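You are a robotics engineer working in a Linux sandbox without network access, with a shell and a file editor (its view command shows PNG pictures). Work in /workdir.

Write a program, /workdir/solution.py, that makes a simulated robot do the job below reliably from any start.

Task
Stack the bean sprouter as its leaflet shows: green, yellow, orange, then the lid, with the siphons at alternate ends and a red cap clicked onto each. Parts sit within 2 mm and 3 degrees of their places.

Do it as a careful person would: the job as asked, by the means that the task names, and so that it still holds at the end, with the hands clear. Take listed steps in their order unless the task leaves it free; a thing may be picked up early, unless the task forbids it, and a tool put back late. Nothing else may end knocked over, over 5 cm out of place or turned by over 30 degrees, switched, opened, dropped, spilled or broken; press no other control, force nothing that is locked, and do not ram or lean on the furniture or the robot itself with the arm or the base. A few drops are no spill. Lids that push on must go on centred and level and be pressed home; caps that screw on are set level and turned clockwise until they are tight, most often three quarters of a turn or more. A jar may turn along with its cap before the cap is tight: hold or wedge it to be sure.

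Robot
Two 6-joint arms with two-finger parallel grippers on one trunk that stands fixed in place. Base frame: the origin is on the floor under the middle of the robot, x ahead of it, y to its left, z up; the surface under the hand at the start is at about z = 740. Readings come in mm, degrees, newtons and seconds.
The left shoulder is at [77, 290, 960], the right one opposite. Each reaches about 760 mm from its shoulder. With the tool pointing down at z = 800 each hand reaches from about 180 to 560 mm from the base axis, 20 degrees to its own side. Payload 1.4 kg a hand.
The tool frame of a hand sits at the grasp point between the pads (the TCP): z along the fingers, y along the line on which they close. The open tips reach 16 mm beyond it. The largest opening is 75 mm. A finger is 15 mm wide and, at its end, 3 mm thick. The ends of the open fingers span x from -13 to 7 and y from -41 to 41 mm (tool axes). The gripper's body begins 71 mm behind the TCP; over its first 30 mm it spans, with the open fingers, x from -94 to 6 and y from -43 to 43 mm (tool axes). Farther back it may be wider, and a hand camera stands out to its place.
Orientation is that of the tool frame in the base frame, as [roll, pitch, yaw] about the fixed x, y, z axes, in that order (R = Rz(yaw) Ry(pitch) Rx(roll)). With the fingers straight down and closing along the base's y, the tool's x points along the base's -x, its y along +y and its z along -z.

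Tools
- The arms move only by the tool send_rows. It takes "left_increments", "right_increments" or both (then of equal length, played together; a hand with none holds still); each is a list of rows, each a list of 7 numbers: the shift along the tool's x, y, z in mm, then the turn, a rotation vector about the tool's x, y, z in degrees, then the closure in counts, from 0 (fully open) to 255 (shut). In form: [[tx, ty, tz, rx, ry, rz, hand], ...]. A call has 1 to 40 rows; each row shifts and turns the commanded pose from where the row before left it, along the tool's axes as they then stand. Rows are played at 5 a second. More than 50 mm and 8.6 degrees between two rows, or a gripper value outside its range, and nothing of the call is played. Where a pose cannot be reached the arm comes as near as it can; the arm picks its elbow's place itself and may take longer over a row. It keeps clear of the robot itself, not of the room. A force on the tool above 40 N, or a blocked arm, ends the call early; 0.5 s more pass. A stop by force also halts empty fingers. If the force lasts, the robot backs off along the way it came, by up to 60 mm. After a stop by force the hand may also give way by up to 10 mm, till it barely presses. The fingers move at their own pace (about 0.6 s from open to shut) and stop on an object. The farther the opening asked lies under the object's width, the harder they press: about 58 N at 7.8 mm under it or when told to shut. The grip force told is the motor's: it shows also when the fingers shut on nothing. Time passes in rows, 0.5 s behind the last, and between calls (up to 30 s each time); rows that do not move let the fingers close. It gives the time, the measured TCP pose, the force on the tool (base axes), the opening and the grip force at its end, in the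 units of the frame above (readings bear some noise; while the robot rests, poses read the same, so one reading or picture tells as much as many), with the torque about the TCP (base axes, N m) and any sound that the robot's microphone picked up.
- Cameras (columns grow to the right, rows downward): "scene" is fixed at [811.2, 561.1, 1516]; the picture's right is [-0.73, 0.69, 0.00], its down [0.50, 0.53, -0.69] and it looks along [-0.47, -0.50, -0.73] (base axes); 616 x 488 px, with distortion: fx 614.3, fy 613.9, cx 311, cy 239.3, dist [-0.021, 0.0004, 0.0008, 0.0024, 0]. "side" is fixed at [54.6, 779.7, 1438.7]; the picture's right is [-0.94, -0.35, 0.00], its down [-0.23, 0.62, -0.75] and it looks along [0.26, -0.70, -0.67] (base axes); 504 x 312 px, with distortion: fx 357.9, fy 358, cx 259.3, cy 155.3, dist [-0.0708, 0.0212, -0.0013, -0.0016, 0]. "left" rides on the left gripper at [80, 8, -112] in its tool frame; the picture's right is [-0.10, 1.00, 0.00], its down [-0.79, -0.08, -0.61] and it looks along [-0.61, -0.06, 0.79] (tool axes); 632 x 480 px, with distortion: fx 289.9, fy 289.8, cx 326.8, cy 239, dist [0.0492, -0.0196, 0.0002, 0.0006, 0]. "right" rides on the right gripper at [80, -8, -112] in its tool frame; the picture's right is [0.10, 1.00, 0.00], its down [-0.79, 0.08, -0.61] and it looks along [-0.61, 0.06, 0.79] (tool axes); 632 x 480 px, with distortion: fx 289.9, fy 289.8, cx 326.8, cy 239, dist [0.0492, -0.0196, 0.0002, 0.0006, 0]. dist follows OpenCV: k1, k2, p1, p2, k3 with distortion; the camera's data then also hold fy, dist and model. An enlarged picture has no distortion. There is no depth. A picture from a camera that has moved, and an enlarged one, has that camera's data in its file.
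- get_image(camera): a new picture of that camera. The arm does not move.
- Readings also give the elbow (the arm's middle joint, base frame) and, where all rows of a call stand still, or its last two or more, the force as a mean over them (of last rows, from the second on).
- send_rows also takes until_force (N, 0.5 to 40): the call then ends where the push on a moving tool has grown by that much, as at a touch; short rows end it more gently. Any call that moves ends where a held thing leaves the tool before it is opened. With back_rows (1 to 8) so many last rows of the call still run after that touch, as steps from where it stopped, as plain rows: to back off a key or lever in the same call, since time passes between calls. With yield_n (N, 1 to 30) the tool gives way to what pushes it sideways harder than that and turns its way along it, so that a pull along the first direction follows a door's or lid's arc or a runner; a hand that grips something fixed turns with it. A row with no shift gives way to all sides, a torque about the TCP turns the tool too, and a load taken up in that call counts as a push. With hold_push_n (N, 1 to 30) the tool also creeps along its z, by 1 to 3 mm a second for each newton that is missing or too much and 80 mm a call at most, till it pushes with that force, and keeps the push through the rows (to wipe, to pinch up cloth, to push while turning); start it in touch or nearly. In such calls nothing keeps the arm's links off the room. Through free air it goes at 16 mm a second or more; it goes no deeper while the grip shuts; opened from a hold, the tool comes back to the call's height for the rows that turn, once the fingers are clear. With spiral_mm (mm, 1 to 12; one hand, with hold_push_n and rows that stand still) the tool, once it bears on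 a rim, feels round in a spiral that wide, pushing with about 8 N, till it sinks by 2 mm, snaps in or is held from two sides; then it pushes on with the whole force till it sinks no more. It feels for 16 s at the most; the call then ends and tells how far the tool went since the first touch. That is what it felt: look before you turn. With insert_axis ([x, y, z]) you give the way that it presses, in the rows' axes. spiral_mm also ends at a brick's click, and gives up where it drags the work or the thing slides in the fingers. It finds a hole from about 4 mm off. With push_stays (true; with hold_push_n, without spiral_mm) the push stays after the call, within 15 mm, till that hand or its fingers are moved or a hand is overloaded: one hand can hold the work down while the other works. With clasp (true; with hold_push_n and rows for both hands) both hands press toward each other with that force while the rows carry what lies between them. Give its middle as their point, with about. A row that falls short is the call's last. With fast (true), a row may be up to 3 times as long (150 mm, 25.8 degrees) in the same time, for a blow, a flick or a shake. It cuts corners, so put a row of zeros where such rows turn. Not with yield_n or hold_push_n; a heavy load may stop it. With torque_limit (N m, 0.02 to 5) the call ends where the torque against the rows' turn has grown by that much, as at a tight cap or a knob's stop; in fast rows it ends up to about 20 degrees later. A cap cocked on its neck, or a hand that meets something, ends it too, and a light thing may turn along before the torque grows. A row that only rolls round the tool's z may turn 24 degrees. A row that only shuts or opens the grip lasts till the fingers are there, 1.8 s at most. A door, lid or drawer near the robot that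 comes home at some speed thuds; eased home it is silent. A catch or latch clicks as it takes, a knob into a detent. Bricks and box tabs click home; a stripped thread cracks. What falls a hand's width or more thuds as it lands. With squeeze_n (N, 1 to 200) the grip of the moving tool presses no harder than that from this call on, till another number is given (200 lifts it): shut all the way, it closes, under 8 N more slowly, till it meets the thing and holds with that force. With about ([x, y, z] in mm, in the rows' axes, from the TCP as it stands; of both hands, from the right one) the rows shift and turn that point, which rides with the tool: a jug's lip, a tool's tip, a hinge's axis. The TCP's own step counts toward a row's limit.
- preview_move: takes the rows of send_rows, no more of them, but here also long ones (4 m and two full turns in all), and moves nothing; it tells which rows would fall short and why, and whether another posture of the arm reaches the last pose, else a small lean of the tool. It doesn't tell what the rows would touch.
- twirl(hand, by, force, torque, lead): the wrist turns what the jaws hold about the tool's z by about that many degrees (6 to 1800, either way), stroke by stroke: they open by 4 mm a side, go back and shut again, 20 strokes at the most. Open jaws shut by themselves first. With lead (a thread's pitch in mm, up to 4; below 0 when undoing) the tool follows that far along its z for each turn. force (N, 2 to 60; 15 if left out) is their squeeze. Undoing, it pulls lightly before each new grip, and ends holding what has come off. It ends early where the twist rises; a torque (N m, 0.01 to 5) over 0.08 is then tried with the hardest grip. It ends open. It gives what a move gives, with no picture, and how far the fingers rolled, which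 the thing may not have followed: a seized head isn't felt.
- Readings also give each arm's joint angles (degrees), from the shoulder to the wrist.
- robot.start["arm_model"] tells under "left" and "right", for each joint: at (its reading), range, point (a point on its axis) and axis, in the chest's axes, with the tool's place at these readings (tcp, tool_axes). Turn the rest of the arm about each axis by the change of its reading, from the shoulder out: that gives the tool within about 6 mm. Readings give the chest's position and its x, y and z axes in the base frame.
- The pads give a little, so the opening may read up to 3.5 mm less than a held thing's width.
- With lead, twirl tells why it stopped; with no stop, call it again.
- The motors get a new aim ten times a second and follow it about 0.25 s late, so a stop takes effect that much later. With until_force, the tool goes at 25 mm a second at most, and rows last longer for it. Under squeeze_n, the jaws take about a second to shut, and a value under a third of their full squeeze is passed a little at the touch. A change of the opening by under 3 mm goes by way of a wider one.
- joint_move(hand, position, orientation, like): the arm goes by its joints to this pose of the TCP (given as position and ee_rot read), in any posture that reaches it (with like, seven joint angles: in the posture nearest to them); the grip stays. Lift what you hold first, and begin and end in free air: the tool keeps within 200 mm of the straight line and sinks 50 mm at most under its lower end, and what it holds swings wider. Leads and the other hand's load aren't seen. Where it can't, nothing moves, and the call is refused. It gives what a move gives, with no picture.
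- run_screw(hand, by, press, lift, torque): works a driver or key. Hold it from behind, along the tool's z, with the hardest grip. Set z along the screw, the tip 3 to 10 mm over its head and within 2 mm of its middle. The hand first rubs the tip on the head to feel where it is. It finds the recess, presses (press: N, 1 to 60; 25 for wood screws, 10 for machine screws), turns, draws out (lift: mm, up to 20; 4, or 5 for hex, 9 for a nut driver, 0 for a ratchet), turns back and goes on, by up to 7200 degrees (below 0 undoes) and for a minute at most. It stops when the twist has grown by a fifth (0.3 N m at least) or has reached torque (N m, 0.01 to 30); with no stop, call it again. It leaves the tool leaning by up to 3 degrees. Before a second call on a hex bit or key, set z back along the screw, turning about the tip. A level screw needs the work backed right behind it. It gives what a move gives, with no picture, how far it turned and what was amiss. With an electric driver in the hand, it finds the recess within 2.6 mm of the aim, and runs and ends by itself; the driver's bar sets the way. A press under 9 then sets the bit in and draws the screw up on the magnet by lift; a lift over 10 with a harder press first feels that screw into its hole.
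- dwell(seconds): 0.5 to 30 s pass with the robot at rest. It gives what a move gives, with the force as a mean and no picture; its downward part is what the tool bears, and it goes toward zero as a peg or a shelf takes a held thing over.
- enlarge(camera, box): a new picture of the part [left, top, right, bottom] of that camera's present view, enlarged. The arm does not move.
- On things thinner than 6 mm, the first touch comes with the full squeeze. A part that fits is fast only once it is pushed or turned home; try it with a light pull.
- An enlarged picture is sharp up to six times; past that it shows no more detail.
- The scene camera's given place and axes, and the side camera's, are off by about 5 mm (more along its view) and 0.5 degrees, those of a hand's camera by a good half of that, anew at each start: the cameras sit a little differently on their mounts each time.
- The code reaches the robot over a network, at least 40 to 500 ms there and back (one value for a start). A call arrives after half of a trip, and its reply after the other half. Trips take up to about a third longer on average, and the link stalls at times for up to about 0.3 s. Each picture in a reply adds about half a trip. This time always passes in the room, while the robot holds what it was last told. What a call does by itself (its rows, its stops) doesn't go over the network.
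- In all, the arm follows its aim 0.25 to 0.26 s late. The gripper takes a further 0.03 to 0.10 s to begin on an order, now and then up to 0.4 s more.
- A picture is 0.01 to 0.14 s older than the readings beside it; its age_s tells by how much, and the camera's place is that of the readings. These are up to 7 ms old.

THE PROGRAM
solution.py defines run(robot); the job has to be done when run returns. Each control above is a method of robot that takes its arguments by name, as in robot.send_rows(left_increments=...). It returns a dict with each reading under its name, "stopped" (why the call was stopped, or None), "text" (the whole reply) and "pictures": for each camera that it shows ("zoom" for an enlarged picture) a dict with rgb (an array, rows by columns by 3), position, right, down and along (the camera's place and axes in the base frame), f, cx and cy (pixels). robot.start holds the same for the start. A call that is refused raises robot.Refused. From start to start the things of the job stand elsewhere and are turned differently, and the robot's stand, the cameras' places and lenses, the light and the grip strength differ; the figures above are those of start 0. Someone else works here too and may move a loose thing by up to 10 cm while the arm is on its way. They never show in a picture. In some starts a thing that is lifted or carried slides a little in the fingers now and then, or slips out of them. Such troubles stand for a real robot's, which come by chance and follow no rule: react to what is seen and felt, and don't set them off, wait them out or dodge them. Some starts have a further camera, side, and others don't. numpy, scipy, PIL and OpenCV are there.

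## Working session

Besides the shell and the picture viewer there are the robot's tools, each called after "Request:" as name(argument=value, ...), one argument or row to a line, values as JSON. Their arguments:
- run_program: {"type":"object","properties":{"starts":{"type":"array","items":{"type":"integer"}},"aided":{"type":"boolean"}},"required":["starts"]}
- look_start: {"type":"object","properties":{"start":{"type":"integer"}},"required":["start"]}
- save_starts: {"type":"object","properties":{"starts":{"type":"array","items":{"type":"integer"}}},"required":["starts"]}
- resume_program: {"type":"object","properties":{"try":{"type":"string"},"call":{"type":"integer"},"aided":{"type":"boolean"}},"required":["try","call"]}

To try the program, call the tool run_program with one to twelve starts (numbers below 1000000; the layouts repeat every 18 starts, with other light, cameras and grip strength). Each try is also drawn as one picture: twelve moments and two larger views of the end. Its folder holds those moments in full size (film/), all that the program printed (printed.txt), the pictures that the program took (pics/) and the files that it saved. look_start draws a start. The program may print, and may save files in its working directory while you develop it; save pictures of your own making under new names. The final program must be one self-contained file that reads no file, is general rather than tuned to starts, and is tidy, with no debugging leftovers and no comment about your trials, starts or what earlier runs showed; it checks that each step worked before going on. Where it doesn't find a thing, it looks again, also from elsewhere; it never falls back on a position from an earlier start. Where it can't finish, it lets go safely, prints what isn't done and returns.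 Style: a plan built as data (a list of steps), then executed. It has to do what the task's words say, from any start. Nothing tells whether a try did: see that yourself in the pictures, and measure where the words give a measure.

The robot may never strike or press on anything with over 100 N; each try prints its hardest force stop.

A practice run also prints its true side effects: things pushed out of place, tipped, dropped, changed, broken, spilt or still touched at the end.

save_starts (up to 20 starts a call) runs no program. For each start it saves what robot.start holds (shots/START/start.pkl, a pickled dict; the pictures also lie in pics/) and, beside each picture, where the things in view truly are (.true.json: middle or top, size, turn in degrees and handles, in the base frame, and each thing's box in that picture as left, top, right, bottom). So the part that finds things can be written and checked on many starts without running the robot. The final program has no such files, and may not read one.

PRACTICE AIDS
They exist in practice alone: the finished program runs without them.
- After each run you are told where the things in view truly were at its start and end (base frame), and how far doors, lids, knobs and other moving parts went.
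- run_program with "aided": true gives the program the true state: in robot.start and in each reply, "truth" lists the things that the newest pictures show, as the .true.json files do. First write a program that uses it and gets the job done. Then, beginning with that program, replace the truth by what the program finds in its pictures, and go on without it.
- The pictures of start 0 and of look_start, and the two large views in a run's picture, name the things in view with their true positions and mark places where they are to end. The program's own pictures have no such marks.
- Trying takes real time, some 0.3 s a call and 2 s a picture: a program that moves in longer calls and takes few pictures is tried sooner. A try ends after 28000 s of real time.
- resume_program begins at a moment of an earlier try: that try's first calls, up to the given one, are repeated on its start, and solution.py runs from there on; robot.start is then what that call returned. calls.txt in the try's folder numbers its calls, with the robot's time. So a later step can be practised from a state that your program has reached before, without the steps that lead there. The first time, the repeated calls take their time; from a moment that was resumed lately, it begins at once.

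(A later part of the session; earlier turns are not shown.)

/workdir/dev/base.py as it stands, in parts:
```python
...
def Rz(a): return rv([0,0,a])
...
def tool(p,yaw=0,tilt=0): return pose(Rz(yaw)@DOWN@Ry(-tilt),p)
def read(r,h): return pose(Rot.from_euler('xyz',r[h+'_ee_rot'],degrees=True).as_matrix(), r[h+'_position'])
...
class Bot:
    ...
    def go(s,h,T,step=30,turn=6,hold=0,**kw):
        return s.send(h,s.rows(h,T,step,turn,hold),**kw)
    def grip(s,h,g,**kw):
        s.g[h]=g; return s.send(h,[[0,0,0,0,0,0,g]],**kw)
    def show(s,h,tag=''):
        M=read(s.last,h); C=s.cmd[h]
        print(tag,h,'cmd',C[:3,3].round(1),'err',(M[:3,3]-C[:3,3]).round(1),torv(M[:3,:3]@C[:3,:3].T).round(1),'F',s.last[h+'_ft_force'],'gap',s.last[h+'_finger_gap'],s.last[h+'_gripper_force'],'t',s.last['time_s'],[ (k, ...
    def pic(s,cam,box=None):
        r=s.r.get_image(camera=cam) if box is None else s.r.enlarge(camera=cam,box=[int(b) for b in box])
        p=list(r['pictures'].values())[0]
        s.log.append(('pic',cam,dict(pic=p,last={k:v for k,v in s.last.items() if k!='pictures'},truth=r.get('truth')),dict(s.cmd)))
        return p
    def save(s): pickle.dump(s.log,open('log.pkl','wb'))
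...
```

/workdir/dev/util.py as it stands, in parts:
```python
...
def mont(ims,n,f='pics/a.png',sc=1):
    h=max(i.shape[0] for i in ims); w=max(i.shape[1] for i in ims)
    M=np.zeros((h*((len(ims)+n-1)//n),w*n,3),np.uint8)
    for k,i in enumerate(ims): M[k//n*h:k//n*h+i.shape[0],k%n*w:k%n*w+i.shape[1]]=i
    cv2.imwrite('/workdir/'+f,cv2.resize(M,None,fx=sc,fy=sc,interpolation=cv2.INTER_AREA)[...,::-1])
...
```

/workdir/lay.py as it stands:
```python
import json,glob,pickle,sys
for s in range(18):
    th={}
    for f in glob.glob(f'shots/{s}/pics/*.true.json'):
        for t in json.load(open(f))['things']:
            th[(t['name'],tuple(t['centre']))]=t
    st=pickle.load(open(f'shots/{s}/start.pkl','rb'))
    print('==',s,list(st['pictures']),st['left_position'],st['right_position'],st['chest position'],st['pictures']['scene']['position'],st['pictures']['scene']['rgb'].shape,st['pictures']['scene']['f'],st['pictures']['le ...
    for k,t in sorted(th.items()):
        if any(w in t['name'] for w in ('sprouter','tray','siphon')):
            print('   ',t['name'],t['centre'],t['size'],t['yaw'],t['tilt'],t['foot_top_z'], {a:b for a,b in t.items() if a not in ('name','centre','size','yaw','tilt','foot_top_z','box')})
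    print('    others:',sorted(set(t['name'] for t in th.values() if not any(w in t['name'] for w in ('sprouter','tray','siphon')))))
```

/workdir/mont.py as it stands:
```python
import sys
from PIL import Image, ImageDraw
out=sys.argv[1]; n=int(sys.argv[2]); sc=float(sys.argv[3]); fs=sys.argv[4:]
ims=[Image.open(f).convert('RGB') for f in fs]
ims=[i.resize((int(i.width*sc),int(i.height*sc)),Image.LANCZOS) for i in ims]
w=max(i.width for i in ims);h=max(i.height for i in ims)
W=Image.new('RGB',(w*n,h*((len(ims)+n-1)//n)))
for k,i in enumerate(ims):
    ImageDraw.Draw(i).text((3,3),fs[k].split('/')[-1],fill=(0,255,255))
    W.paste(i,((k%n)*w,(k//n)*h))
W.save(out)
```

```bash
cd /workdir; python3 mont.py pics/a.png 2 1 start0/pics/000_scene.png start0/pics/000_side.png start0/pics/000_left.png start0/pics/000_right.png; python3 lay.py; cat dev/t6.py; cat start0/pics/000_left.json
```

```text
== 0 ['scene', 'right', 'left', 'side'] [306.0, 133.2, 965.5] [311.2, -123.8, 998.2] [0.2, -0.1, 960.1] [ 811.2  561.1 1516. ] (488, 616, 3) 614.3 (480, 632, 3) 289.9
    green seed tray [313.0, 353.0, 762.0] [150.0, 110.0, 44.0] 70.0 0 [740.0, 784.0] {}
    orange seed tray [542.0, 311.0, 762.0] [150.0, 110.0, 44.0] -121.0 0 [740.0, 784.0] {}
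    siphon cap [253.0, 108.0, 750.0] [16.0, 16.0, 21.0] 77.0 0 [740.0, 761.0] {}
    siphon cap [266.0, 156.0, 750.0] [16.0, 16.0, 21.0] 11.0 0 [740.0, 761.0] {}
    siphon cap [316.0, 200.0, 750.0] [16.0, 16.0, 21.0] -49.0 0 [740.0, 761.0] {}
    sprouter drip dish [411.0, 46.0, 763.0] [150.0, 110.0, 46.0] 89.0 0 [740.0, 786.0] {}
    sprouter leaflet [690.0, -30.0, 873.0] [420.0, 193.0, 265.0] -91.0 0 [740.0, 1005.0] {}
    sprouter lid [301.0, -152.0, 756.0] [150.0, 110.0, 32.0] 134.0 0 [740.0, 772.0] {}
    yellow seed tray [489.0, -167.0, 762.0] [150.0, 110.0, 44.0] 112.0 0 [740.0, 784.0] {}
    others: ['cone disc', 'drum hood', 'drying board', 'red sealing ring']
== 1 ['scene', 'right', 'left', 'side'] [270.6, 45.2, 965.4] [299.4, -258.4, 965.1] [-0.1, 0.0, 960.0] [ -13.8  -38.1 1743.2] (488, 616, 3) 646.1 (480, 632, 3) 289.9
    green seed tray [293.0, 165.0, 762.0] [150.0, 110.0, 44.0] -97.0 0 [740.0, 784.0] {}
    orange seed tray [485.0, 204.0, 762.0] [150.0, 110.0, 44.0] 108.0 0 [740.0, 784.0] {}
    siphon cap [235.0, 60.0, 750.0] [16.0, 16.0, 21.0] -2.0 0 [740.0, 761.0] {}
    siphon cap [248.0, -13.0, 750.0] [16.0, 16.0, 21.0] 37.0 0 [740.0, 761.0] {}
    siphon cap [323.0, 7.0, 750.0] [16.0, 16.0, 21.0] -93.0 0 [740.0, 761.0] {}
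    sprouter drip dish [476.0, -39.0, 763.0] [150.0, 110.0, 46.0] -167.0 0 [740.0, 786.0] {}
    sprouter lid [307.0, -167.0, 756.0] [150.0, 110.0, 32.0] -95.0 0 [740.0, 772.0] {}
    yellow seed tray [440.0, -337.0, 762.0] [150.0, 110.0, 44.0] 178.0 0 [740.0, 784.0] {}
    others: ['cone disc', 'drum hood', 'drying board', 'red sealing ring', 'white parting disc']
== 2 ['scene', 'right', 'left', 'side'] [299.9, 149.4, 965.5] [321.0, -96.7, 965.7] [-0.2, 0.1, 959.9] [ 658.8  126.5 1779.1] (488, 616, 3) 551.1 (480, 632, 3) 289.9
    green seed tray [401.0, 333.0, 762.0] [150.0, 110.0, 44.0] 97.0 0 [740.0, 784.0] {}
    orange seed tray [565.0, 273.0, 762.0] [150.0, 110.0, 44.0] 82.0 0 [740.0, 784.0] {}
    siphon cap [351.0, 177.0, 750.0] [16.0, 16.0, 21.0] 21.0 0 [740.0, 761.0] {}
    siphon cap [434.0, 48.0, 750.0] [16.0, 16.0, 21.0] 173.0 0 [740.0, 761.0] {}
    siphon cap [462.0, -5.0, 750.0] [16.0, 16.0, 21.0] -63.0 0 [740.0, 761.0] {}
    sprouter drip dish [550.0, 112.0, 763.0] [150.0, 110.0, 46.0] 176.0 0 [740.0, 786.0] {}
    sprouter lid [446.0, -177.0, 756.0] [150.0, 110.0, 32.0] -91.0 0 [740.0, 772.0] {}
    yellow seed tray [622.0, -164.0, 762.0] [150.0, 110.0, 44.0] -5.0 0 [740.0, 784.0] {}
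    others: ['cone disc', 'drying board', 'red sealing ring']
== 3 ['scene', 'right', 'left', 'side'] [307.5, 132.6, 965.4] [315.9, -108.5, 965.8] [0.0, 0.0, 960.0] [ 109.   902.6 1345. ] (488, 616, 3) 555.2 (480, 632, 3) 289.9
    green seed tray [273.0, 393.0, 762.0] [150.0, 110.0, 44.0] 43.0 0 [740.0, 784.0] {}
    orange seed tray [520.0, 419.0, 762.0] [150.0, 110.0, 44.0] -157.0 0 [740.0, 784.0] {}
    siphon cap [241.0, 164.0, 750.0] [16.0, 16.0, 21.0] -29.0 0 [740.0, 761.0] {}
    siphon cap [272.0, 204.0, 750.0] [16.0, 16.0, 21.0] 0.0 0 [740.0, 761.0] {}
    siphon cap [304.0, 18.0, 750.0] [16.0, 16.0, 21.0] 106.0 0 [740.0, 761.0] {}
    sprouter drip dish [431.0, 76.0, 763.0] [150.0, 110.0, 46.0] 92.0 0 [740.0, 786.0] {}
    sprouter leaflet [671.0, 80.0, 873.0] [420.0, 193.0, 265.0] -85.0 0 [740.0, 1005.0] {}
    sprouter lid [296.0, -115.0, 756.0] [150.0, 110.0, 32.0] -89.0 0 [740.0, 772.0] {}
    yellow seed tray [443.0, -117.0, 762.0] [150.0, 110.0, 44.0] 73.0 0 [740.0, 784.0] {}
    others: ['cone disc', 'drum hood', 'drying board', 'red sealing ring']
== 4 ['scene', 'right', 'left', 'side'] [256.2, 92.3, 999.3] [252.0, -104.5, 1012.8] [0.1, 0.0, 959.9] [ 579.2  -94.1 1705.2] (488, 616, 3) 569.1 (480, 632, 3) 289.9
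    green seed tray [337.0, 329.0, 762.0] [150.0, 110.0, 44.0] -48.0 0 [740.0, 784.0] {}
    orange seed tray [522.0, 328.0, 762.0] [150.0, 110.0, 44.0] 93.0 0 [740.0, 784.0] {}
    siphon cap [263.0, 93.0, 750.0] [16.0, 16.0, 21.0] 89.0 0 [740.0, 761.0] {}
    siphon cap [306.0, 41.0, 750.0] [16.0, 16.0, 21.0] 48.0 0 [740.0, 761.0] {}
    siphon cap [310.0, 168.0, 750.0] [16.0, 16.0, 21.0] 115.0 0 [740.0, 761.0] {}
    sprouter drip dish [474.0, 78.0, 763.0] [150.0, 110.0, 46.0] 58.0 0 [740.0, 786.0] {}
    sprouter lid [333.0, -172.0, 756.0] [150.0, 110.0, 32.0] -109.0 0 [740.0, 772.0] {}
    yellow seed tray [492.0, -115.0, 762.0] [150.0, 110.0, 44.0] -93.0 0 [740.0, 784.0] {}
    others: ['cone disc', 'red sealing ring']
== 5 ['scene', 'right', 'left', 'side'] [324.3, 225.4, 965.5] [269.7, -39.6, 965.8] [-0.1, -0.2, 960.0] [  51.3  758.7 1563.9] (488, 616, 3) 599.4 (480, 632, 3) 289.9
    green seed tray [262.0, 373.0, 762.0] [150.0, 110.0, 44.0] -100.0 0 [740.0, 784.0] {}
    orange seed tray [471.0, 413.0, 762.0] [150.0, 110.0, 44.0] -140.0 0 [740.0, 784.0] {}
    siphon cap [246.0, 223.0, 750.0] [16.0, 16.0, 21.0] -88.0 0 [740.0, 761.0] {}
    siphon cap [282.0, 111.0, 750.0] [16.0, 16.0, 21.0] 22.0 0 [740.0, 761.0] {}
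    siphon cap [348.0, 219.0, 750.0] [16.0, 16.0, 21.0] 166.0 0 [740.0, 761.0] {}
    sprouter drip dish [455.0, 160.0, 763.0] [150.0, 110.0, 46.0] 113.0 0 [740.0, 786.0] {}
    sprouter leaflet [683.0, 240.0, 873.0] [420.0, 193.0, 265.0] -91.0 0 [740.0, 1005.0] {}
    sprouter lid [282.0, -13.0, 756.0] [150.0, 110.0, 32.0] 70.0 0 [740.0, 772.0] {}
    yellow seed tray [488.0, -62.0, 762.0] [150.0, 110.0, 44.0] 106.0 0 [740.0, 784.0] {}
    others: ['cone disc', 'drum hood', 'drying board', 'red sealing ring']
== 6 ['scene', 'right', 'left', 'side'] [312.7, 115.6, 998.0] [278.7, -184.1, 1014.5] [0.0, 0.2, 959.9] [ 702.2 -125.5 1763.4] (488, 616, 3) 568.9 (480, 632, 3) 289.9
    green seed tray [382.0, 299.0, 762.0] [150.0, 110.0, 44.0] 79.0 0 [740.0, 784.0] {}
    orange seed tray [608.0, 293.0, 762.0] [150.0, 110.0, 44.0] -17.0 0 [740.0, 784.0] {}
    siphon cap [416.0, 16.0, 750.0] [16.0, 16.0, 21.0] -111.0 0 [740.0, 761.0] {}
    siphon cap [459.0, -65.0, 750.0] [16.0, 16.0, 21.0] 95.0 0 [740.0, 761.0] {}
    siphon cap [506.0, -59.0, 750.0] [16.0, 16.0, 21.0] -46.0 0 [740.0, 761.0] {}
    sprouter drip dish [533.0, 99.0, 763.0] [150.0, 110.0, 46.0] -159.0 0 [740.0, 786.0] {}
    sprouter lid [383.0, -233.0, 756.0] [150.0, 110.0, 32.0] 82.0 0 [740.0, 772.0] {}
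    yellow seed tray [572.0, -232.0, 762.0] [150.0, 110.0, 44.0] 26.0 0 [740.0, 784.0] {}
    others: ['cone disc', 'red sealing ring']
== 7 ['scene', 'right', 'left', 'side'] [269.4, 51.0, 965.2] [311.3, -241.0, 965.5] [0.0, 0.0, 960.0] [ 519.  -102.6 1769.2] (488, 616, 3) 500.2 (480, 632, 3) 289.9
    green seed tray [375.0, 230.0, 762.0] [150.0, 110.0, 44.0] -95.0 0 [740.0, 784.0] {}
    orange seed tray [535.0, 211.0, 762.0] [150.0, 110.0, 44.0] -88.0 0 [740.0, 784.0] {}
    siphon cap [336.0, 70.0, 750.0] [16.0, 16.0, 21.0] -157.0 0 [740.0, 761.0] {}
    siphon cap [340.0, 24.0, 750.0] [16.0, 16.0, 21.0] -123.0 0 [740.0, 761.0] {}
    siphon cap [358.0, -150.0, 750.0] [16.0, 16.0, 21.0] 54.0 0 [740.0, 761.0] {}
    sprouter drip dish [504.0, -66.0, 763.0] [150.0, 110.0, 46.0] -14.0 0 [740.0, 786.0] {}
    sprouter lid [353.0, -317.0, 756.0] [150.0, 110.0, 32.0] 91.0 0 [740.0, 772.0] {}
    yellow seed tray [580.0, -237.0, 762.0] [150.0, 110.0, 44.0] -9.0 0 [740.0, 784.0] {}
    others: ['cone disc', 'drying board', 'red sealing ring']
== 8 ['scene', 'right', 'left', 'side'] [310.2, 245.3, 989.4] [316.2, -105.8, 965.8] [-0.2, -0.1, 959.9] [  74.6  197.  1822.8] (488, 616, 3) 610.1 (480, 632, 3) 289.9
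    green seed tray [214.0, 423.0, 762.0] [150.0, 110.0, 44.0] 79.0 0 [740.0, 784.0] {}
    orange seed tray [414.0, 382.0, 762.0] [150.0, 110.0, 44.0] 32.0 0 [740.0, 784.0] {}
    siphon cap [227.0, 179.0, 750.0] [16.0, 16.0, 21.0] -49.0 0 [740.0, 761.0] {}
    siphon cap [233.0, 124.0, 750.0] [16.0, 16.0, 21.0] 172.0 0 [740.0, 761.0] {}
    siphon cap [238.0, 224.0, 750.0] [16.0, 16.0, 21.0] -39.0 0 [740.0, 761.0] {}
    sprouter drip dish [449.0, 173.0, 763.0] [150.0, 110.0, 46.0] -104.0 0 [740.0, 786.0] {}
    sprouter leaflet [648.0, 178.0, 873.0] [420.0, 193.0, 265.0] -89.0 0 [740.0, 1005.0] {}
    sprouter lid [230.0, -25.0, 756.0] [150.0, 110.0, 32.0] 100.0 0 [740.0, 772.0] {}
    yellow seed tray [435.0, -130.0, 762.0] [150.0, 110.0, 44.0] -147.0 0 [740.0, 784.0] {}
    others: ['cone disc', 'drum hood', 'drying board', 'red sealing ring']
== 9 ['scene', 'right', 'left', 'side'] [284.3, 173.6, 1009.7] [265.2, -64.0, 965.7] [0.1, -0.2, 960.0] [ 149.7  824.9 1379.9] (488, 616, 3) 581.1 (480, 632, 3) 289.9
    green seed tray [325.0, 363.0, 762.0] [150.0, 110.0, 44.0] 102.0 0 [740.0, 784.0] {}
    orange seed tray [495.0, 403.0, 762.0] [150.0, 110.0, 44.0] 89.0 0 [740.0, 784.0] {}
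    siphon cap [209.0, 350.0, 750.0] [16.0, 16.0, 21.0] 172.0 0 [740.0, 761.0] {}
    siphon cap [240.0, 151.0, 750.0] [16.0, 16.0, 21.0] 91.0 0 [740.0, 761.0] {}
    siphon cap [281.0, 218.0, 750.0] [16.0, 16.0, 21.0] 142.0 0 [740.0, 761.0] {}
    sprouter drip dish [410.0, 157.0, 763.0] [150.0, 110.0, 46.0] -43.0 0 [740.0, 786.0] {}
    sprouter leaflet [687.0, 169.0, 873.0] [420.0, 193.0, 265.0] -91.0 0 [740.0, 1005.0] {}
    sprouter lid [300.0, -81.0, 756.0] [150.0, 110.0, 32.0] 96.0 0 [740.0, 772.0] {}
    yellow seed tray [448.0, -45.0, 762.0] [150.0, 110.0, 44.0] -95.0 0 [740.0, 784.0] {}
    others: ['cone disc', 'drum hood', 'drying board', 'red sealing ring']
== 10 ['scene', 'right', 'left', 'side'] [311.8, 121.7, 965.5] [300.8, -144.0, 965.6] [-0.1, 0.0, 959.9] [ 138.8  767.1 1363.8] (488, 616, 3) 601.6 (480, 632, 3) 289.9
    green seed tray [334.0, 262.0, 762.0] [150.0, 110.0, 44.0] 79.0 0 [740.0, 784.0] {}
    orange seed tray [529.0, 297.0, 762.0] [150.0, 110.0, 44.0] -156.0 0 [740.0, 784.0] {}
    siphon cap [256.0, -1.0, 750.0] [16.0, 16.0, 21.0] 45.0 0 [740.0, 761.0] {}
    siphon cap [313.0, 33.0, 750.0] [16.0, 16.0, 21.0] -14.0 0 [740.0, 761.0] {}
    siphon cap [453.0, 156.0, 750.0] [16.0, 16.0, 21.0] -48.0 0 [740.0, 761.0] {}
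    sprouter drip dish [427.0, 63.0, 763.0] [150.0, 110.0, 46.0] 180.0 0 [740.0, 786.0] {}
    sprouter lid [327.0, -147.0, 756.0] [150.0, 110.0, 32.0] -66.0 0 [740.0, 772.0] {}
    yellow seed tray [525.0, -178.0, 762.0] [150.0, 110.0, 44.0] -71.0 0 [740.0, 784.0] {}
    others: ['cone disc', 'drum hood', 'drying board', 'red sealing ring']
== 11 ['scene', 'right', 'left', 'side'] [239.0, 484.7, 964.0] [267.5, -59.9, 965.4] [-0.0, 0.1, 959.8] [ 317.4  194.4 1808.9] (488, 616, 3) 611.1 (480, 632, 3) 289.9
    green seed tray [419.0, 474.0, 762.0] [150.0, 110.0, 44.0] 15.0 0 [740.0, 784.0] {}
    orange seed tray [661.0, 430.0, 762.0] [150.0, 110.0, 44.0] -179.0 0 [740.0, 784.0] {}
    siphon cap [395.0, 242.0, 750.0] [16.0, 16.0, 21.0] 94.0 0 [740.0, 761.0] {}
    siphon cap [430.0, 164.0, 750.0] [16.0, 16.0, 21.0] -159.0 0 [740.0, 761.0] {}
    siphon cap [469.0, 69.0, 750.0] [16.0, 16.0, 21.0] -60.0 0 [740.0, 761.0] {}
    sprouter drip dish [549.0, 211.0, 763.0] [150.0, 110.0, 46.0] 63.0 0 [740.0, 786.0] {}
    sprouter lid [423.0, -85.0, 756.0] [150.0, 110.0, 32.0] -118.0 0 [740.0, 772.0] {}
    yellow seed tray [614.0, -81.0, 762.0] [150.0, 110.0, 44.0] -161.0 0 [740.0, 784.0] {}
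    others: ['cone disc', 'red sealing ring']
== 12 ['scene', 'right', 'left', 'side'] [320.5, 233.8, 1021.2] [266.0, -65.6, 965.8] [0.0, -0.2, 960.0] [ 646.9  106.9 1752.6] (488, 616, 3) 646.1 (480, 632, 3) 289.9
    green seed tray [323.0, 369.0, 762.0] [150.0, 110.0, 44.0] 48.0 0 [740.0, 784.0] {}
    orange seed tray [515.0, 413.0, 762.0] [150.0, 110.0, 44.0] 98.0 0 [740.0, 784.0] {}
    siphon cap [286.0, 122.0, 750.0] [16.0, 16.0, 21.0] 157.0 0 [740.0, 761.0] {}
    siphon cap [417.0, 247.0, 750.0] [16.0, 16.0, 21.0] -96.0 0 [740.0, 761.0] {}
    siphon cap [529.0, 128.0, 750.0] [16.0, 16.0, 21.0] -67.0 0 [740.0, 761.0] {}
    sprouter drip dish [515.0, 235.0, 763.0] [150.0, 110.0, 46.0] -93.0 0 [740.0, 786.0] {}
    sprouter lid [350.0, -135.0, 756.0] [150.0, 110.0, 32.0] 117.0 0 [740.0, 772.0] {}
    yellow seed tray [535.0, -12.0, 762.0] [150.0, 110.0, 44.0] 83.0 0 [740.0, 784.0] {}
    others: ['cone disc', 'drying board', 'red sealing ring']
== 13 ['scene', 'right', 'left', 'side'] [305.9, 249.0, 1017.9] [268.1, -55.9, 965.5] [0.2, 0.1, 959.9] [ 493.3   96.  2100.9] (488, 616, 3) 646.1 (480, 632, 3) 289.9
    green seed tray [313.0, 397.0, 762.0] [150.0, 110.0, 44.0] -68.0 0 [740.0, 784.0] {}
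    orange seed tray [533.0, 368.0, 762.0] [150.0, 110.0, 44.0] 11.0 0 [740.0, 784.0] {}
    siphon cap [273.0, 196.0, 750.0] [16.0, 16.0, 21.0] -123.0 0 [740.0, 761.0] {}
    siphon cap [373.0, 94.0, 750.0] [16.0, 16.0, 21.0] -35.0 0 [740.0, 761.0] {}
    siphon cap [430.0, 46.0, 750.0] [16.0, 16.0, 21.0] 149.0 0 [740.0, 761.0] {}
    sprouter drip dish [424.0, 198.0, 763.0] [150.0, 110.0, 46.0] 3.0 0 [740.0, 786.0] {}
    sprouter lid [366.0, -116.0, 756.0] [150.0, 110.0, 32.0] -174.0 0 [740.0, 772.0] {}
    yellow seed tray [563.0, 27.0, 762.0] [150.0, 110.0, 44.0] -92.0 0 [740.0, 784.0] {}
    others: ['cone disc', 'drum hood', 'drying board', 'red sealing ring']
== 14 ['scene', 'right', 'left', 'side'] [301.4, 147.7, 965.6] [262.1, -81.0, 990.7] [-0.0, 0.1, 960.0] [ 119.5  733.6 1477.6] (488, 616, 3) 569.5 (480, 632, 3) 289.9
    green seed tray [304.0, 316.0, 762.0] [150.0, 110.0, 44.0] -90.0 0 [740.0, 784.0] {}
    orange seed tray [492.0, 330.0, 762.0] [150.0, 110.0, 44.0] -86.0 0 [740.0, 784.0] {}
    siphon cap [256.0, -20.0, 750.0] [16.0, 16.0, 21.0] -49.0 0 [740.0, 761.0] {}
    siphon cap [292.0, 57.0, 750.0] [16.0, 16.0, 21.0] -94.0 0 [740.0, 761.0] {}
    siphon cap [311.0, 134.0, 750.0] [16.0, 16.0, 21.0] -7.0 0 [740.0, 761.0] {}
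    sprouter drip dish [443.0, 119.0, 763.0] [150.0, 110.0, 46.0] -87.0 0 [740.0, 786.0] {}
    sprouter lid [356.0, -91.0, 756.0] [150.0, 110.0, 32.0] -85.0 0 [740.0, 772.0] {}
    yellow seed tray [528.0, -79.0, 762.0] [150.0, 110.0, 44.0] -116.0 0 [740.0, 784.0] {}
    others: ['cone disc', 'drying board', 'red sealing ring']
== 15 ['scene', 'right', 'left', 'side'] [313.4, 114.9, 965.6] [351.0, -231.5, 965.3] [0.1, -0.1, 960.1] [ 762.  -475.6 1476.9] (488, 616, 3) 531.2 (480, 632, 3) 289.9
    green seed tray [307.0, 257.0, 762.0] [150.0, 110.0, 44.0] -97.0 0 [740.0, 784.0] {}
    orange seed tray [472.0, 301.0, 762.0] [150.0, 110.0, 44.0] 108.0 0 [740.0, 784.0] {}
    siphon cap [289.0, 87.0, 750.0] [16.0, 16.0, 21.0] -161.0 0 [740.0, 761.0] {}
    siphon cap [307.0, 27.0, 750.0] [16.0, 16.0, 21.0] -160.0 0 [740.0, 761.0] {}
    siphon cap [333.0, -43.0, 750.0] [16.0, 16.0, 21.0] -3.0 0 [740.0, 761.0] {}
    sprouter drip dish [452.0, 57.0, 763.0] [150.0, 110.0, 46.0] 1.0 0 [740.0, 786.0] {}
    sprouter leaflet [716.0, 71.0, 873.0] [420.0, 193.0, 265.0] -91.0 0 [740.0, 1005.0] {}
    sprouter lid [314.0, -252.0, 756.0] [150.0, 110.0, 32.0] 81.0 0 [740.0, 772.0] {}
    yellow seed tray [512.0, -161.0, 762.0] [150.0, 110.0, 44.0] -120.0 0 [740.0, 784.0] {}
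    others: ['cone disc', 'drum hood', 'drying board', 'red sealing ring']
== 16 ['scene', 'right', 'left', 'side'] [343.1, 197.6, 965.5] [264.0, -75.3, 1019.0] [-0.1, 0.1, 960.1] [ 143.1 -164.7 1723.4] (488, 616, 3) 586.6 (480, 632, 3) 289.9
    green seed tray [251.0, 314.0, 762.0] [150.0, 110.0, 44.0] -87.0 0 [740.0, 784.0] {}
    orange seed tray [507.0, 369.0, 762.0] [150.0, 110.0, 44.0] 91.0 0 [740.0, 784.0] {}
    siphon cap [207.0, 120.0, 750.0] [16.0, 16.0, 21.0] -8.0 0 [740.0, 761.0] {}
    siphon cap [276.0, 99.0, 750.0] [16.0, 16.0, 21.0] -22.0 0 [740.0, 761.0] {}
    siphon cap [282.0, 180.0, 750.0] [16.0, 16.0, 21.0] -170.0 0 [740.0, 761.0] {}
    sprouter drip dish [385.0, 158.0, 763.0] [150.0, 110.0, 46.0] -2.0 0 [740.0, 786.0] {}
    sprouter leaflet [659.0, 38.0, 873.0] [420.0, 193.0, 265.0] -93.0 0 [740.0, 1005.0] {}
    sprouter lid [258.0, -40.0, 756.0] [150.0, 110.0, 32.0] -86.0 0 [740.0, 772.0] {}
    yellow seed tray [459.0, -17.0, 762.0] [150.0, 110.0, 44.0] 99.0 0 [740.0, 784.0] {}
    others: ['cone disc', 'red sealing ring']
== 17 ['scene', 'right', 'left', 'side'] [270.3, 46.6, 965.5] [349.3, -268.4, 965.8] [-0.1, 0.2, 960.1] [ 207.9 -106.5 1802.5] (488, 616, 3) 550.1 (480, 632, 3) 289.9
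    green seed tray [289.0, 234.0, 762.0] [150.0, 110.0, 44.0] 14.0 0 [740.0, 784.0] {}
    orange seed tray [465.0, 296.0, 762.0] [150.0, 110.0, 44.0] -101.0 0 [740.0, 784.0] {}
    siphon cap [195.0, 48.0, 750.0] [16.0, 16.0, 21.0] 104.0 0 [740.0, 761.0] {}
    siphon cap [205.0, -5.0, 750.0] [16.0, 16.0, 21.0] 34.0 0 [740.0, 761.0] {}
    siphon cap [253.0, 107.0, 750.0] [16.0, 16.0, 21.0] -93.0 0 [740.0, 761.0] {}
    sprouter drip dish [384.0, -4.0, 763.0] [150.0, 110.0, 46.0] -63.0 0 [740.0, 786.0] {}
    sprouter lid [319.0, -210.0, 756.0] [150.0, 110.0, 32.0] 116.0 0 [740.0, 772.0] {}
    yellow seed tray [479.0, -204.0, 762.0] [150.0, 110.0, 44.0] -90.0 0 [740.0, 784.0] {}
    others: ['cone disc', 'drum base', 'drum hood', 'drying board', 'red sealing ring']
from util import *
np.set_printoptions(precision=1)
sh={}
for s in range(18):
    st,th=start(s)
    for c in ('scene','left','right'):
        v=View(st['pictures'][c]); o=f'{s} {c[0]}:'; t=time.time()
        balls=np.vstack([Kinematics(st,h).balls(base.read(st,h),75)[0] for h in HANDS if h!=c])
        if c!='scene':
            R=base.read(st,c); H=finger_hulls(75)
            for i in (0,1):
                d=fingertip_shift(v,v.project(apply(R,H[i])))
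                sh.setdefault((c,i),[]).append(np.r_[d if d is not None else [np.nan]*2,v.quality*100])
            for hl in H: v.hide(apply(R,hl),3)
        for k in BOXES:
            for G in box_candidates(v,k,740):
                A=adjoint(inv(G)@v.pose); C=A@(spread(8,8,8,3,3,3) if c!='scene' else spread(5,5,8,.5,.5,.5))@A.T+spread(10,10,.1,.1,.1,5)
                f=fit_pose(v,k,G,C,14,balls=balls)
                e=norm(f.pose[:2,3]-th[k][:2,3]); good=e<(25 if c=='scene' else 55) and abs(wrap(yaw_of(f.pose)-yaw_of(th[k]),180))<9
                if good: o+=f' {k[0]}{f.support:.2f}/{f.seen:.1f}'
                elif f.support>.55 and f.seen>.4: o+=f' !{k}{f.support:.2f}/{f.seen:.1f}'
        T,q=leaflet_foot(v)
        o+=f' L{q:.2f} {T[:2,3].round()}' if T is not None else ''
        if c=='scene' and 'leaflet' in th: o+=f' vs {apply(th["leaflet"],(0,-96,0))[:2].round()}'
        print(o.replace('0.','.'))
print(time.time()-t)
for k,a in sh.items(): print(k,np.nanmean(a,0),np.nanstd(a,0),np.isnan(a).sum()/2)
{"position": [226.2, 141.7, 1077.5], "right": [0.1029, 0.9947, -0.0086], "down": [0.7863, -0.076, 0.6131], "along": [0.6092, -0.0699, -0.79], "f": 289.9, "cx": 326.8, "cy": 239.0, "fy": 289.8, "dist": [0.0492, -0.0196, 0.0002, 0.0006, 0], "model": "radial", "age_s": 0.037}
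```

View /workdir/pics/a.png

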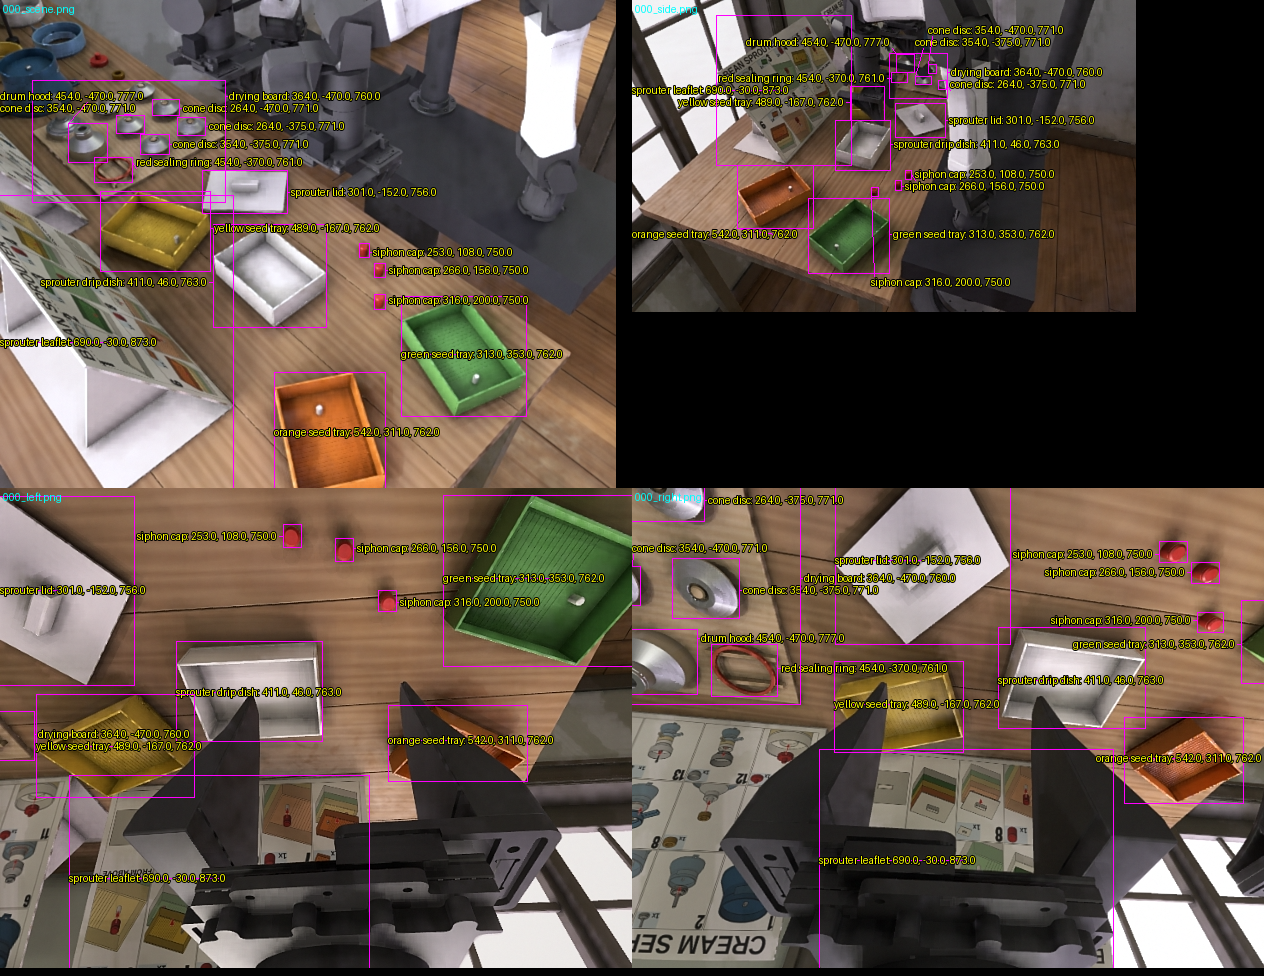

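```bash
cd /workdir; cat > solution.py <<'EOF'
import sys; sys.path.insert(0,'/workdir/dev')
from base import *
def run(robot):
    b=Bot(robot); h='left'
    def tr(n,near=None):
        b.pic('scene'); t=[t for t in b.log[-1][2]['truth'] if n in t['name']]
        if near is not None: t.sort(key=lambda t:np.linalg.norm(np.array(t['centre'])-near))
        t=t[0]; print('   ',n,t['centre'],t['yaw'],t.get('tilt'),t['foot_top_z']); return t
    def rel(d,yaw=0,**kw):
        T=b.cmd[h].copy(); T[:3,3]+=d; T[:3,:3]=Rz(yaw)@T[:3,:3]; r=b.go(h,T,**kw)
        if r['stopped']: b.cmd[h]=read(r,h)
        return r
    g=tr('green'); d=tr('dish')
    p=np.array(g['centre'])+Rz(g['yaw'])@[73.5,0,0]
    b.g[h]=160
    b.go(h,tool([*p[:2],850],g['yaw']-90)); b.pic(h); b.go(h,tool([*p[:2],780],g['yaw']-90),step=10); b.pic(h); b.grip(h,255); b.show(h); b.pic(h)
    rel([0,0,75],step=10); g=tr('green')
    p=np.array(d['centre'])+Rz(d['yaw'])@[73.5,0,0]
    b.go(h,tool([*p[:2],850],d['yaw']-90))
    for z in (800,791,790):
        g=tr('green'); rel([0,0,0],d['yaw']-g['yaw']); g=tr('green')
        rel([d['centre'][0]-g['centre'][0],d['centre'][1]-g['centre'][1],z-g['foot_top_z'][0]],step=5); b.pic(h)
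    tr('green')
    for i in range(5):
        rel([0,0,-3.5]); b.show(h); tr('green')
    b.pic(h)
    b.grip(h,200); tr('green'); rel([0,0,60],step=10); g=tr('green'); tr('dish'); b.pic(h)
    sp=np.array(g['centre'])+Rz(g['yaw'])@[42,0,0]
    c=tr('siphon cap',np.array([316,200,750])); b.g[h]=120
    b.go(h,tool([*c['centre'][:2],860],0)); b.go(h,tool([*c['centre'][:2],800],0)); b.pic(h); b.go(h,tool([*c['centre'][:2],764],0),step=8); b.pic(h); b.grip(h,255); b.show(h); b.pic(h)
    b.pic(h,[260,150,392,250]); tr('siphon cap',b.cmd[h][:3,3])
    rel([0,0,100],step=15); b.go(h,tool([*sp[:2],860],0))
    for z in (815,808,807):
        c=tr('siphon cap',b.cmd[h][:3,3]); rel([sp[0]-c['centre'][0],sp[1]-c['centre'][1],z-c['foot_top_z'][0]],step=5); b.pic(h); b.pic(h,[240,120,412,250])
    for i in range(16):
        r=rel([0,0,-2]); b.show(h); tr('siphon cap',b.cmd[h][:3,3])
        if 'click' in r['text'] or 'sound' in r['text']: print(r['text'][-200:], list(r))
        if r[h+'_ft_force'][2]>30: break
    b.pic(h); b.pic(h,[240,120,412,250])
    b.grip(h,170); rel([0,0,50],step=10); tr('siphon cap',b.cmd[h][:3,3]); tr('green'); b.pic(h)
    b.save()
EOF
```

```text
(no output)
```

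Request:
run_program(
  starts=[0],
  aided=true,
)

```text
start 0: the program ran to its end; ended at 65 s after 107 calls; force stops 0; side effects: none; picture: runs/007_start0/film.png
truly, at the start (base frame, mm): sprouter drip dish middle [411.0, 46.0, 763.0], turned 89.0 degrees; green seed tray middle [313.0, 353.0, 762.0], turned 70.0 degrees; yellow seed tray middle [489.0, -167.0, 762.0], turned 112.0 degrees; orange seed tray middle [542.0, 311.0, 762.0], turned -121.0 degrees; sprouter lid middle [301.0, -152.0, 756.0], turned 134.0 degrees; siphon cap middle [316.0, 200.0, 750.0], turned -49.0 degrees; siphon cap middle [266.0, 156.0, 750.0], turned 11.0 degrees; siphon cap middle [253.0, 108.0, 750.0], turned 77.0 degrees; cone disc middle [264.0, -375.0, 771.0], turned -90.0 degrees; cone disc middle [354.0, -375.0, 771.0], turned -90.0 degrees; red sealing ring middle [454.0, -370.0, 761.0], turned -90.0 degrees; cone disc middle [264.0, -470.0, 771.0], turned -90.0 degrees; cone disc middle [354.0, -470.0, 771.0], turned -90.0 degrees; sprouter leaflet middle [690.0, -30.0, 873.0], turned -91.0 degrees; drying board middle [364.0, -470.0, 760.0], turned -90.0 degrees; drum hood middle [454.0, -470.0, 777.0], turned -90.0 degrees
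truly, at the end (base frame, mm): sprouter drip dish middle [412.0, 45.0, 763.0], turned 89.0 degrees; green seed tray middle [411.0, 46.0, 800.0], turned 89.0 degrees; yellow seed tray middle [489.0, -167.0, 762.0], turned 112.0 degrees; orange seed tray middle [542.0, 311.0, 762.0], turned -121.0 degrees; sprouter lid middle [301.0, -152.0, 756.0], turned 134.0 degrees; siphon cap middle [412.0, 88.0, 801.0], turned -50.0 degrees; siphon cap middle [266.0, 156.0, 750.0], turned 11.0 degrees; siphon cap middle [253.0, 108.0, 750.0], turned 77.0 degrees; sprouter leaflet middle [690.0, -30.0, 873.0], turned -91.0 degrees; cone disc middle [264.0, -375.0, 771.0], turned -90.0 degrees; cone disc middle [354.0, -375.0, 771.0], turned -90.0 degrees; red sealing ring middle [454.0, -370.0, 761.0], turned -90.0 degrees; cone disc middle [264.0, -470.0, 771.0], turned -90.0 degrees; cone disc middle [354.0, -470.0, 771.0], turned -90.0 degrees; drying board middle [364.0, -470.0, 760.0], turned -90.0 degrees; drum hood middle [454.0, -470.0, 777.0], turned -90.0 degrees
[412.9  84.  825. ] err [-0.4  0.2  1.6] [ 0.   0.3 -0.1] F [0.1, 1.2, 1.7] gap 14.6 57.7 t 47.2 []
    siphon cap [412.0, 87.0, 812.0] -50.0 0 [801.0, 823.0]
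 left cmd [412.9  84.  823. ] err [-0.3  0.   0.9] [ 0.   0.3 -0.2] F [0.2, 0.7, 0.3] gap 14.6 57.7 t 48.2 []
    siphon cap [412.0, 87.0, 809.0] -50.0 0 [799.0, 820.0]
 left cmd [412.9  84.  821. ] err [-0.5  0.6  0.7] [ 0.   0.3 -0.1] F [-0.2, -0.4, 0.3] gap 14.6 57.9 t 49.2 []
    siphon cap [412.0, 87.0, 808.0] -50.0 0 [797.0, 818.0]
 left cmd [412.9  84.  819. ] err [-0.5  0.6  1.4] [ 0.   0.3 -0.1] F [0.9, -0.1, 1.9] gap 14.6 57.7 t 50.4 []
    siphon cap [412.0, 87.0, 806.0] -50.0 0 [795.0, 817.0]
 left cmd [412.9  84.  817. ] err [-0.8  0.2  1.9] [-0.1  0.2 -0.1] F [0.2, 0.0, 0.7] gap 14.6 58.1 t 51.4 []
    siphon cap [412.0, 87.0, 804.0] -50.0 0 [794.0, 815.0]
 left cmd [412.9  84.  815. ] err [-1.   0.4  1. ] [ 0.   0.3 -0.1] F [0.2, 0.2, 1.5] gap 14.6 58.4 t 52.5 []
    siphon cap [412.0, 87.0, 802.0] -50.0 0 [791.0, 812.0]
 left cmd [412.9  84.  813. ] err [-0.7  0.2  2. ] [-0.1  0.2 -0.1] F [-1.0, 0.6, 1.8] gap 14.6 57.6 t 53.5 [('heard', 'snap')]
    siphon cap [412.0, 87.0, 801.0] -50.0 0 [790.0, 811.0]
 left cmd [412.9  84.  811. ] err [-0.7  0.3  3.6] [-0.1  0.2 -0.1] F [-0.1, 0.8, 6.0] gap 14.6 58.1 t 54.6 []
    siphon cap [412.0, 87.0, 801.0] -50.0 0 [790.0, 811.0]
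 left cmd [412.9  84.  809. ] err [-0.8  0.3  5.2] [-0.1  0.2 -0.1] F [1.7, -0.2, 9.4] gap 14.6 57.8 t 55.6 []
    siphon cap [412.0, 87.0, 801.0] -50.0 0 [790.0, 811.0]
 left cmd [412.9  84.  807. ] err [-1.  -0.1  6.9] [-0.1  0.3 -0.1] F [2.7, -0.9, 12.6] gap 14.6 57.4 t 56.7 []
    siphon cap [412.0, 87.0, 801.0] -50.0 0 [790.0, 811.0]
 left cmd [412.9  84.  805. ] err [-1.  -0.2  8.2] [-0.1  0.3 -0.1] F [-1.2, 1.8, 12.9] gap 14.6 58.0 t 57.7 []
    siphon cap [412.0, 87.0, 801.0] -50.0 0 [790.0, 811.0]
 left cmd [412.9  84.  803. ] err [-1.   0.3 10. ] [-0.2  0.3  0. ] F [3.4, -0.7, 17.7] gap 14.6 57.8 t 58.7 []
    siphon cap [412.0, 87.0, 801.0] -50.0 0 [790.0, 811.0]
 left cmd [412.9  84.  801. ] err [-1.   0.3 11.5] [-0.2  0.5  0. ] F [-0.2, 1.3, 18.5] gap 14.6 58.0 t 59.8 []
    siphon cap [412.0, 87.0, 801.0] -50.0 0 [790.0, 811.0]
 left cmd [412.9  84.  799. ] err [-1.2  0.3 13.2] [-0.2  0.5  0. ] F [2.7, 0.3, 21.5] gap 14.6 58.2 t 60.8 []
    siphon cap [412.0, 87.0, 801.0] -50.0 0 [790.0, 811.0]
    siphon cap [412.0, 88.0, 801.0] -50.0 0 [790.0, 811.0]
    green [411.0, 46.0, 800.0] 89.0 0 [778.0, 822.0]
```

```bash
cd /workdir; head -48 runs/007_start0/printed.txt | cut -c1-150; python3 - <<'EOF'
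import sys; sys.path.insert(0,'dev')
from util import *
L=pickle.load(open('runs/007_start0/log.pkl','rb'))
ims=[l[2]['pic']['rgb'] for l in L if l[0]=='pic' and l[1]=='left']
print(len(ims)); mont([ims[i] for i in (2,5,6,10,11,13,17,19,20)],3,sc=0.8)
for l in L:
    if l[0]=='move' and 'heard' in l[2]: print(l[2]['text'][:1500].split('truth')[0][-200:]); print(l[2]['heard'])
EOF
```

```text
    green [313.0, 353.0, 762.0] 70.0 0 [740.0, 784.0]
    dish [411.0, 46.0, 763.0] 89.0 0 [740.0, 786.0]
 left cmd [338.1 422.1 780. ] err [-0.5  1.4  1.7] [0.1 0.2 0.1] F [-1.7, 0.1, 2.6] gap 2.2 58.3 t 6.8 []
    green [317.0, 351.0, 832.0] 73.0 1 [809.0, 855.0]
    green [417.0, 47.0, 827.0] 91.0 2 [802.0, 852.0]
    green [416.0, 48.0, 826.0] 90.0 2 [802.0, 851.0]
    green [409.0, 48.0, 823.0] 90.0 2 [798.0, 847.0]
    green [407.0, 48.0, 822.0] 89.0 2 [797.0, 847.0]
    green [410.0, 46.0, 819.0] 89.0 2 [794.0, 844.0]
    green [410.0, 46.0, 819.0] 89.0 2 [794.0, 844.0]
    green [412.0, 45.0, 815.0] 89.0 2 [791.0, 840.0]
 left cmd [412.3 115.5 834.5] err [-0.4  0.6  1.4] [ 0.2 -0.1  0.2] F [0.2, -0.5, -0.4] gap 2.2 58.4 t 20.4 []
    green [412.0, 45.0, 813.0] 89.0 2 [788.0, 838.0]
 left cmd [412.3 115.5 831. ] err [-0.3  0.7  0.9] [ 0.2 -0.1  0.3] F [-2.0, 1.1, 0.5] gap 2.2 58.6 t 21.5 []
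    green [412.0, 45.0, 809.0] 89.0 2 [784.0, 833.0]
 left cmd [412.3 115.5 827.5] err [0.1 0.6 1.1] [ 0.2 -0.1  0.2] F [-0.4, -0.5, 0.6] gap 2.2 58.2 t 22.5 []
    green [412.0, 45.0, 806.0] 89.0 2 [781.0, 831.0]
 left cmd [412.3 115.5 824. ] err [-0.6  0.5  0.9] [0.2 0.1 0.2] F [0.5, 0.0, 0.8] gap 2.2 57.4 t 23.5 []
    green [411.0, 45.0, 802.0] 89.0 2 [778.0, 827.0]
 left cmd [412.3 115.5 820.5] err [-1.1  0.1  2.1] [0.  0.1 0.2] F [0.0, 1.3, 2.4] gap 2.2 57.6 t 24.5 []
    green [411.0, 44.0, 801.0] 89.0 1 [778.0, 825.0]
    green [411.0, 45.0, 800.0] 89.0 0 [778.0, 822.0]
    green [411.0, 45.0, 800.0] 89.0 0 [778.0, 822.0]
    dish [412.0, 45.0, 763.0] 89.0 0 [740.0, 786.0]
    siphon cap [316.0, 200.0, 750.0] -49.0 0 [740.0, 761.0]
 left cmd [316. 200. 764.] err [ 0.7  0.7 -0.2] [0.1 0.3 0.1] F [0.0, -1.0, 1.3] gap 14.6 57.8 t 34.7 []
    siphon cap [316.0, 202.0, 751.0] -50.0 0 [740.0, 761.0]
    siphon cap [412.0, 88.0, 846.0] -50.0 0 [836.0, 857.0]
    siphon cap [410.0, 89.0, 825.0] -50.0 0 [815.0, 836.0]
    siphon cap [412.0, 87.0, 818.0] -50.0 0 [808.0, 829.0]
 left cmd [412.9  84.  829. ] err [-0.7  0.4 -0.1] [ 0.   0.4 -0.1] F [-3.0, 1.2, 0.2] gap 14.6 57.8 t 45.1 []
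    siphon cap [412.0, 87.0, 814.0] -50.0 0 [804.0, 825.0]
 left cmd [412.9  84.  827. ] err [-0.1 -0.2  0.6] [ 0.   0.3 -0.2] F [-0.1, 0.3, 0.8] gap 14.6 57.9 t 46.1 []
    siphon cap [412.0, 87.0, 813.0] -50.0 0 [803.0, 824.0]
 left cmd [412.9  84.  825. ] err [-0.4  0.2  1.6] [ 0.   0.3 -0.1] F [0.1, 1.2, 1.7] gap 14.6 57.7 t 47.2 []
    siphon cap [412.0, 87.0, 812.0] -50.0 0 [801.0, 823.0]
 left cmd [412.9  84.  823. ] err [-0.3  0.   0.9] [ 0.   0.3 -0.2] F [0.2, 0.7, 0.3] gap 14.6 57.7 t 48.2 []
    siphon cap [412.0, 87.0, 809.0] -50.0 0 [799.0, 820.0]
 left cmd [412.9  84.  821. ] err [-0.5  0.6  0.7] [ 0.   0.3 -0.1] F [-0.2, -0.4, 0.3] gap 14.6 57.9 t 49.2 []
    siphon cap [412.0, 87.0, 808.0] -50.0 0 [797.0, 818.0]
 left cmd [412.9  84.  819. ] err [-0.5  0.6  1.4] [ 0.   0.3 -0.1] F [0.9, -0.1, 1.9] gap 14.6 57.7 t 50.4 []
    siphon cap [412.0, 87.0, 806.0] -50.0 0 [795.0, 817.0]
 left cmd [412.9  84.  817. ] err [-0.8  0.2  1.9] [-0.1  0.2 -0.1] F [0.2, 0.0, 0.7] gap 14.6 58.1 t 51.4 []
    siphon cap [412.0, 87.0, 804.0] -50.0 0 [794.0, 815.0]
 left cmd [412.9  84.  815. ] err [-1.   0.4  1. ] [ 0.   0.3 -0.1] F [0.2, 0.2, 1.5] gap 14.6 58.4 t 52.5 []
    siphon cap [412.0, 87.0, 802.0] -50.0 0 [791.0, 812.0]
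 left cmd [412.9  84.  813. ] err [-0.7  0.2  2. ] [-0.1  0.2 -0.1] F [-1.0, 0.6, 1.8] gap 14.6 57.6 t 53.5 [('heard', 'snap')]
    siphon cap [412.0, 87.0, 801.0] -50.0 0 [790.0, 811.0]
21
w: [139.3, -252.2, 1215.4]
left joints allow a turn about the tool's z of: [150.0, -90.0]
chest position: [0.2, -0.1, 960.1]
chest axes: [[1.0, 0.0, 0.0], [0.0, 1.0, 0.0], [0.0, 0.0, 1.0]]
heard: snap
snap
```

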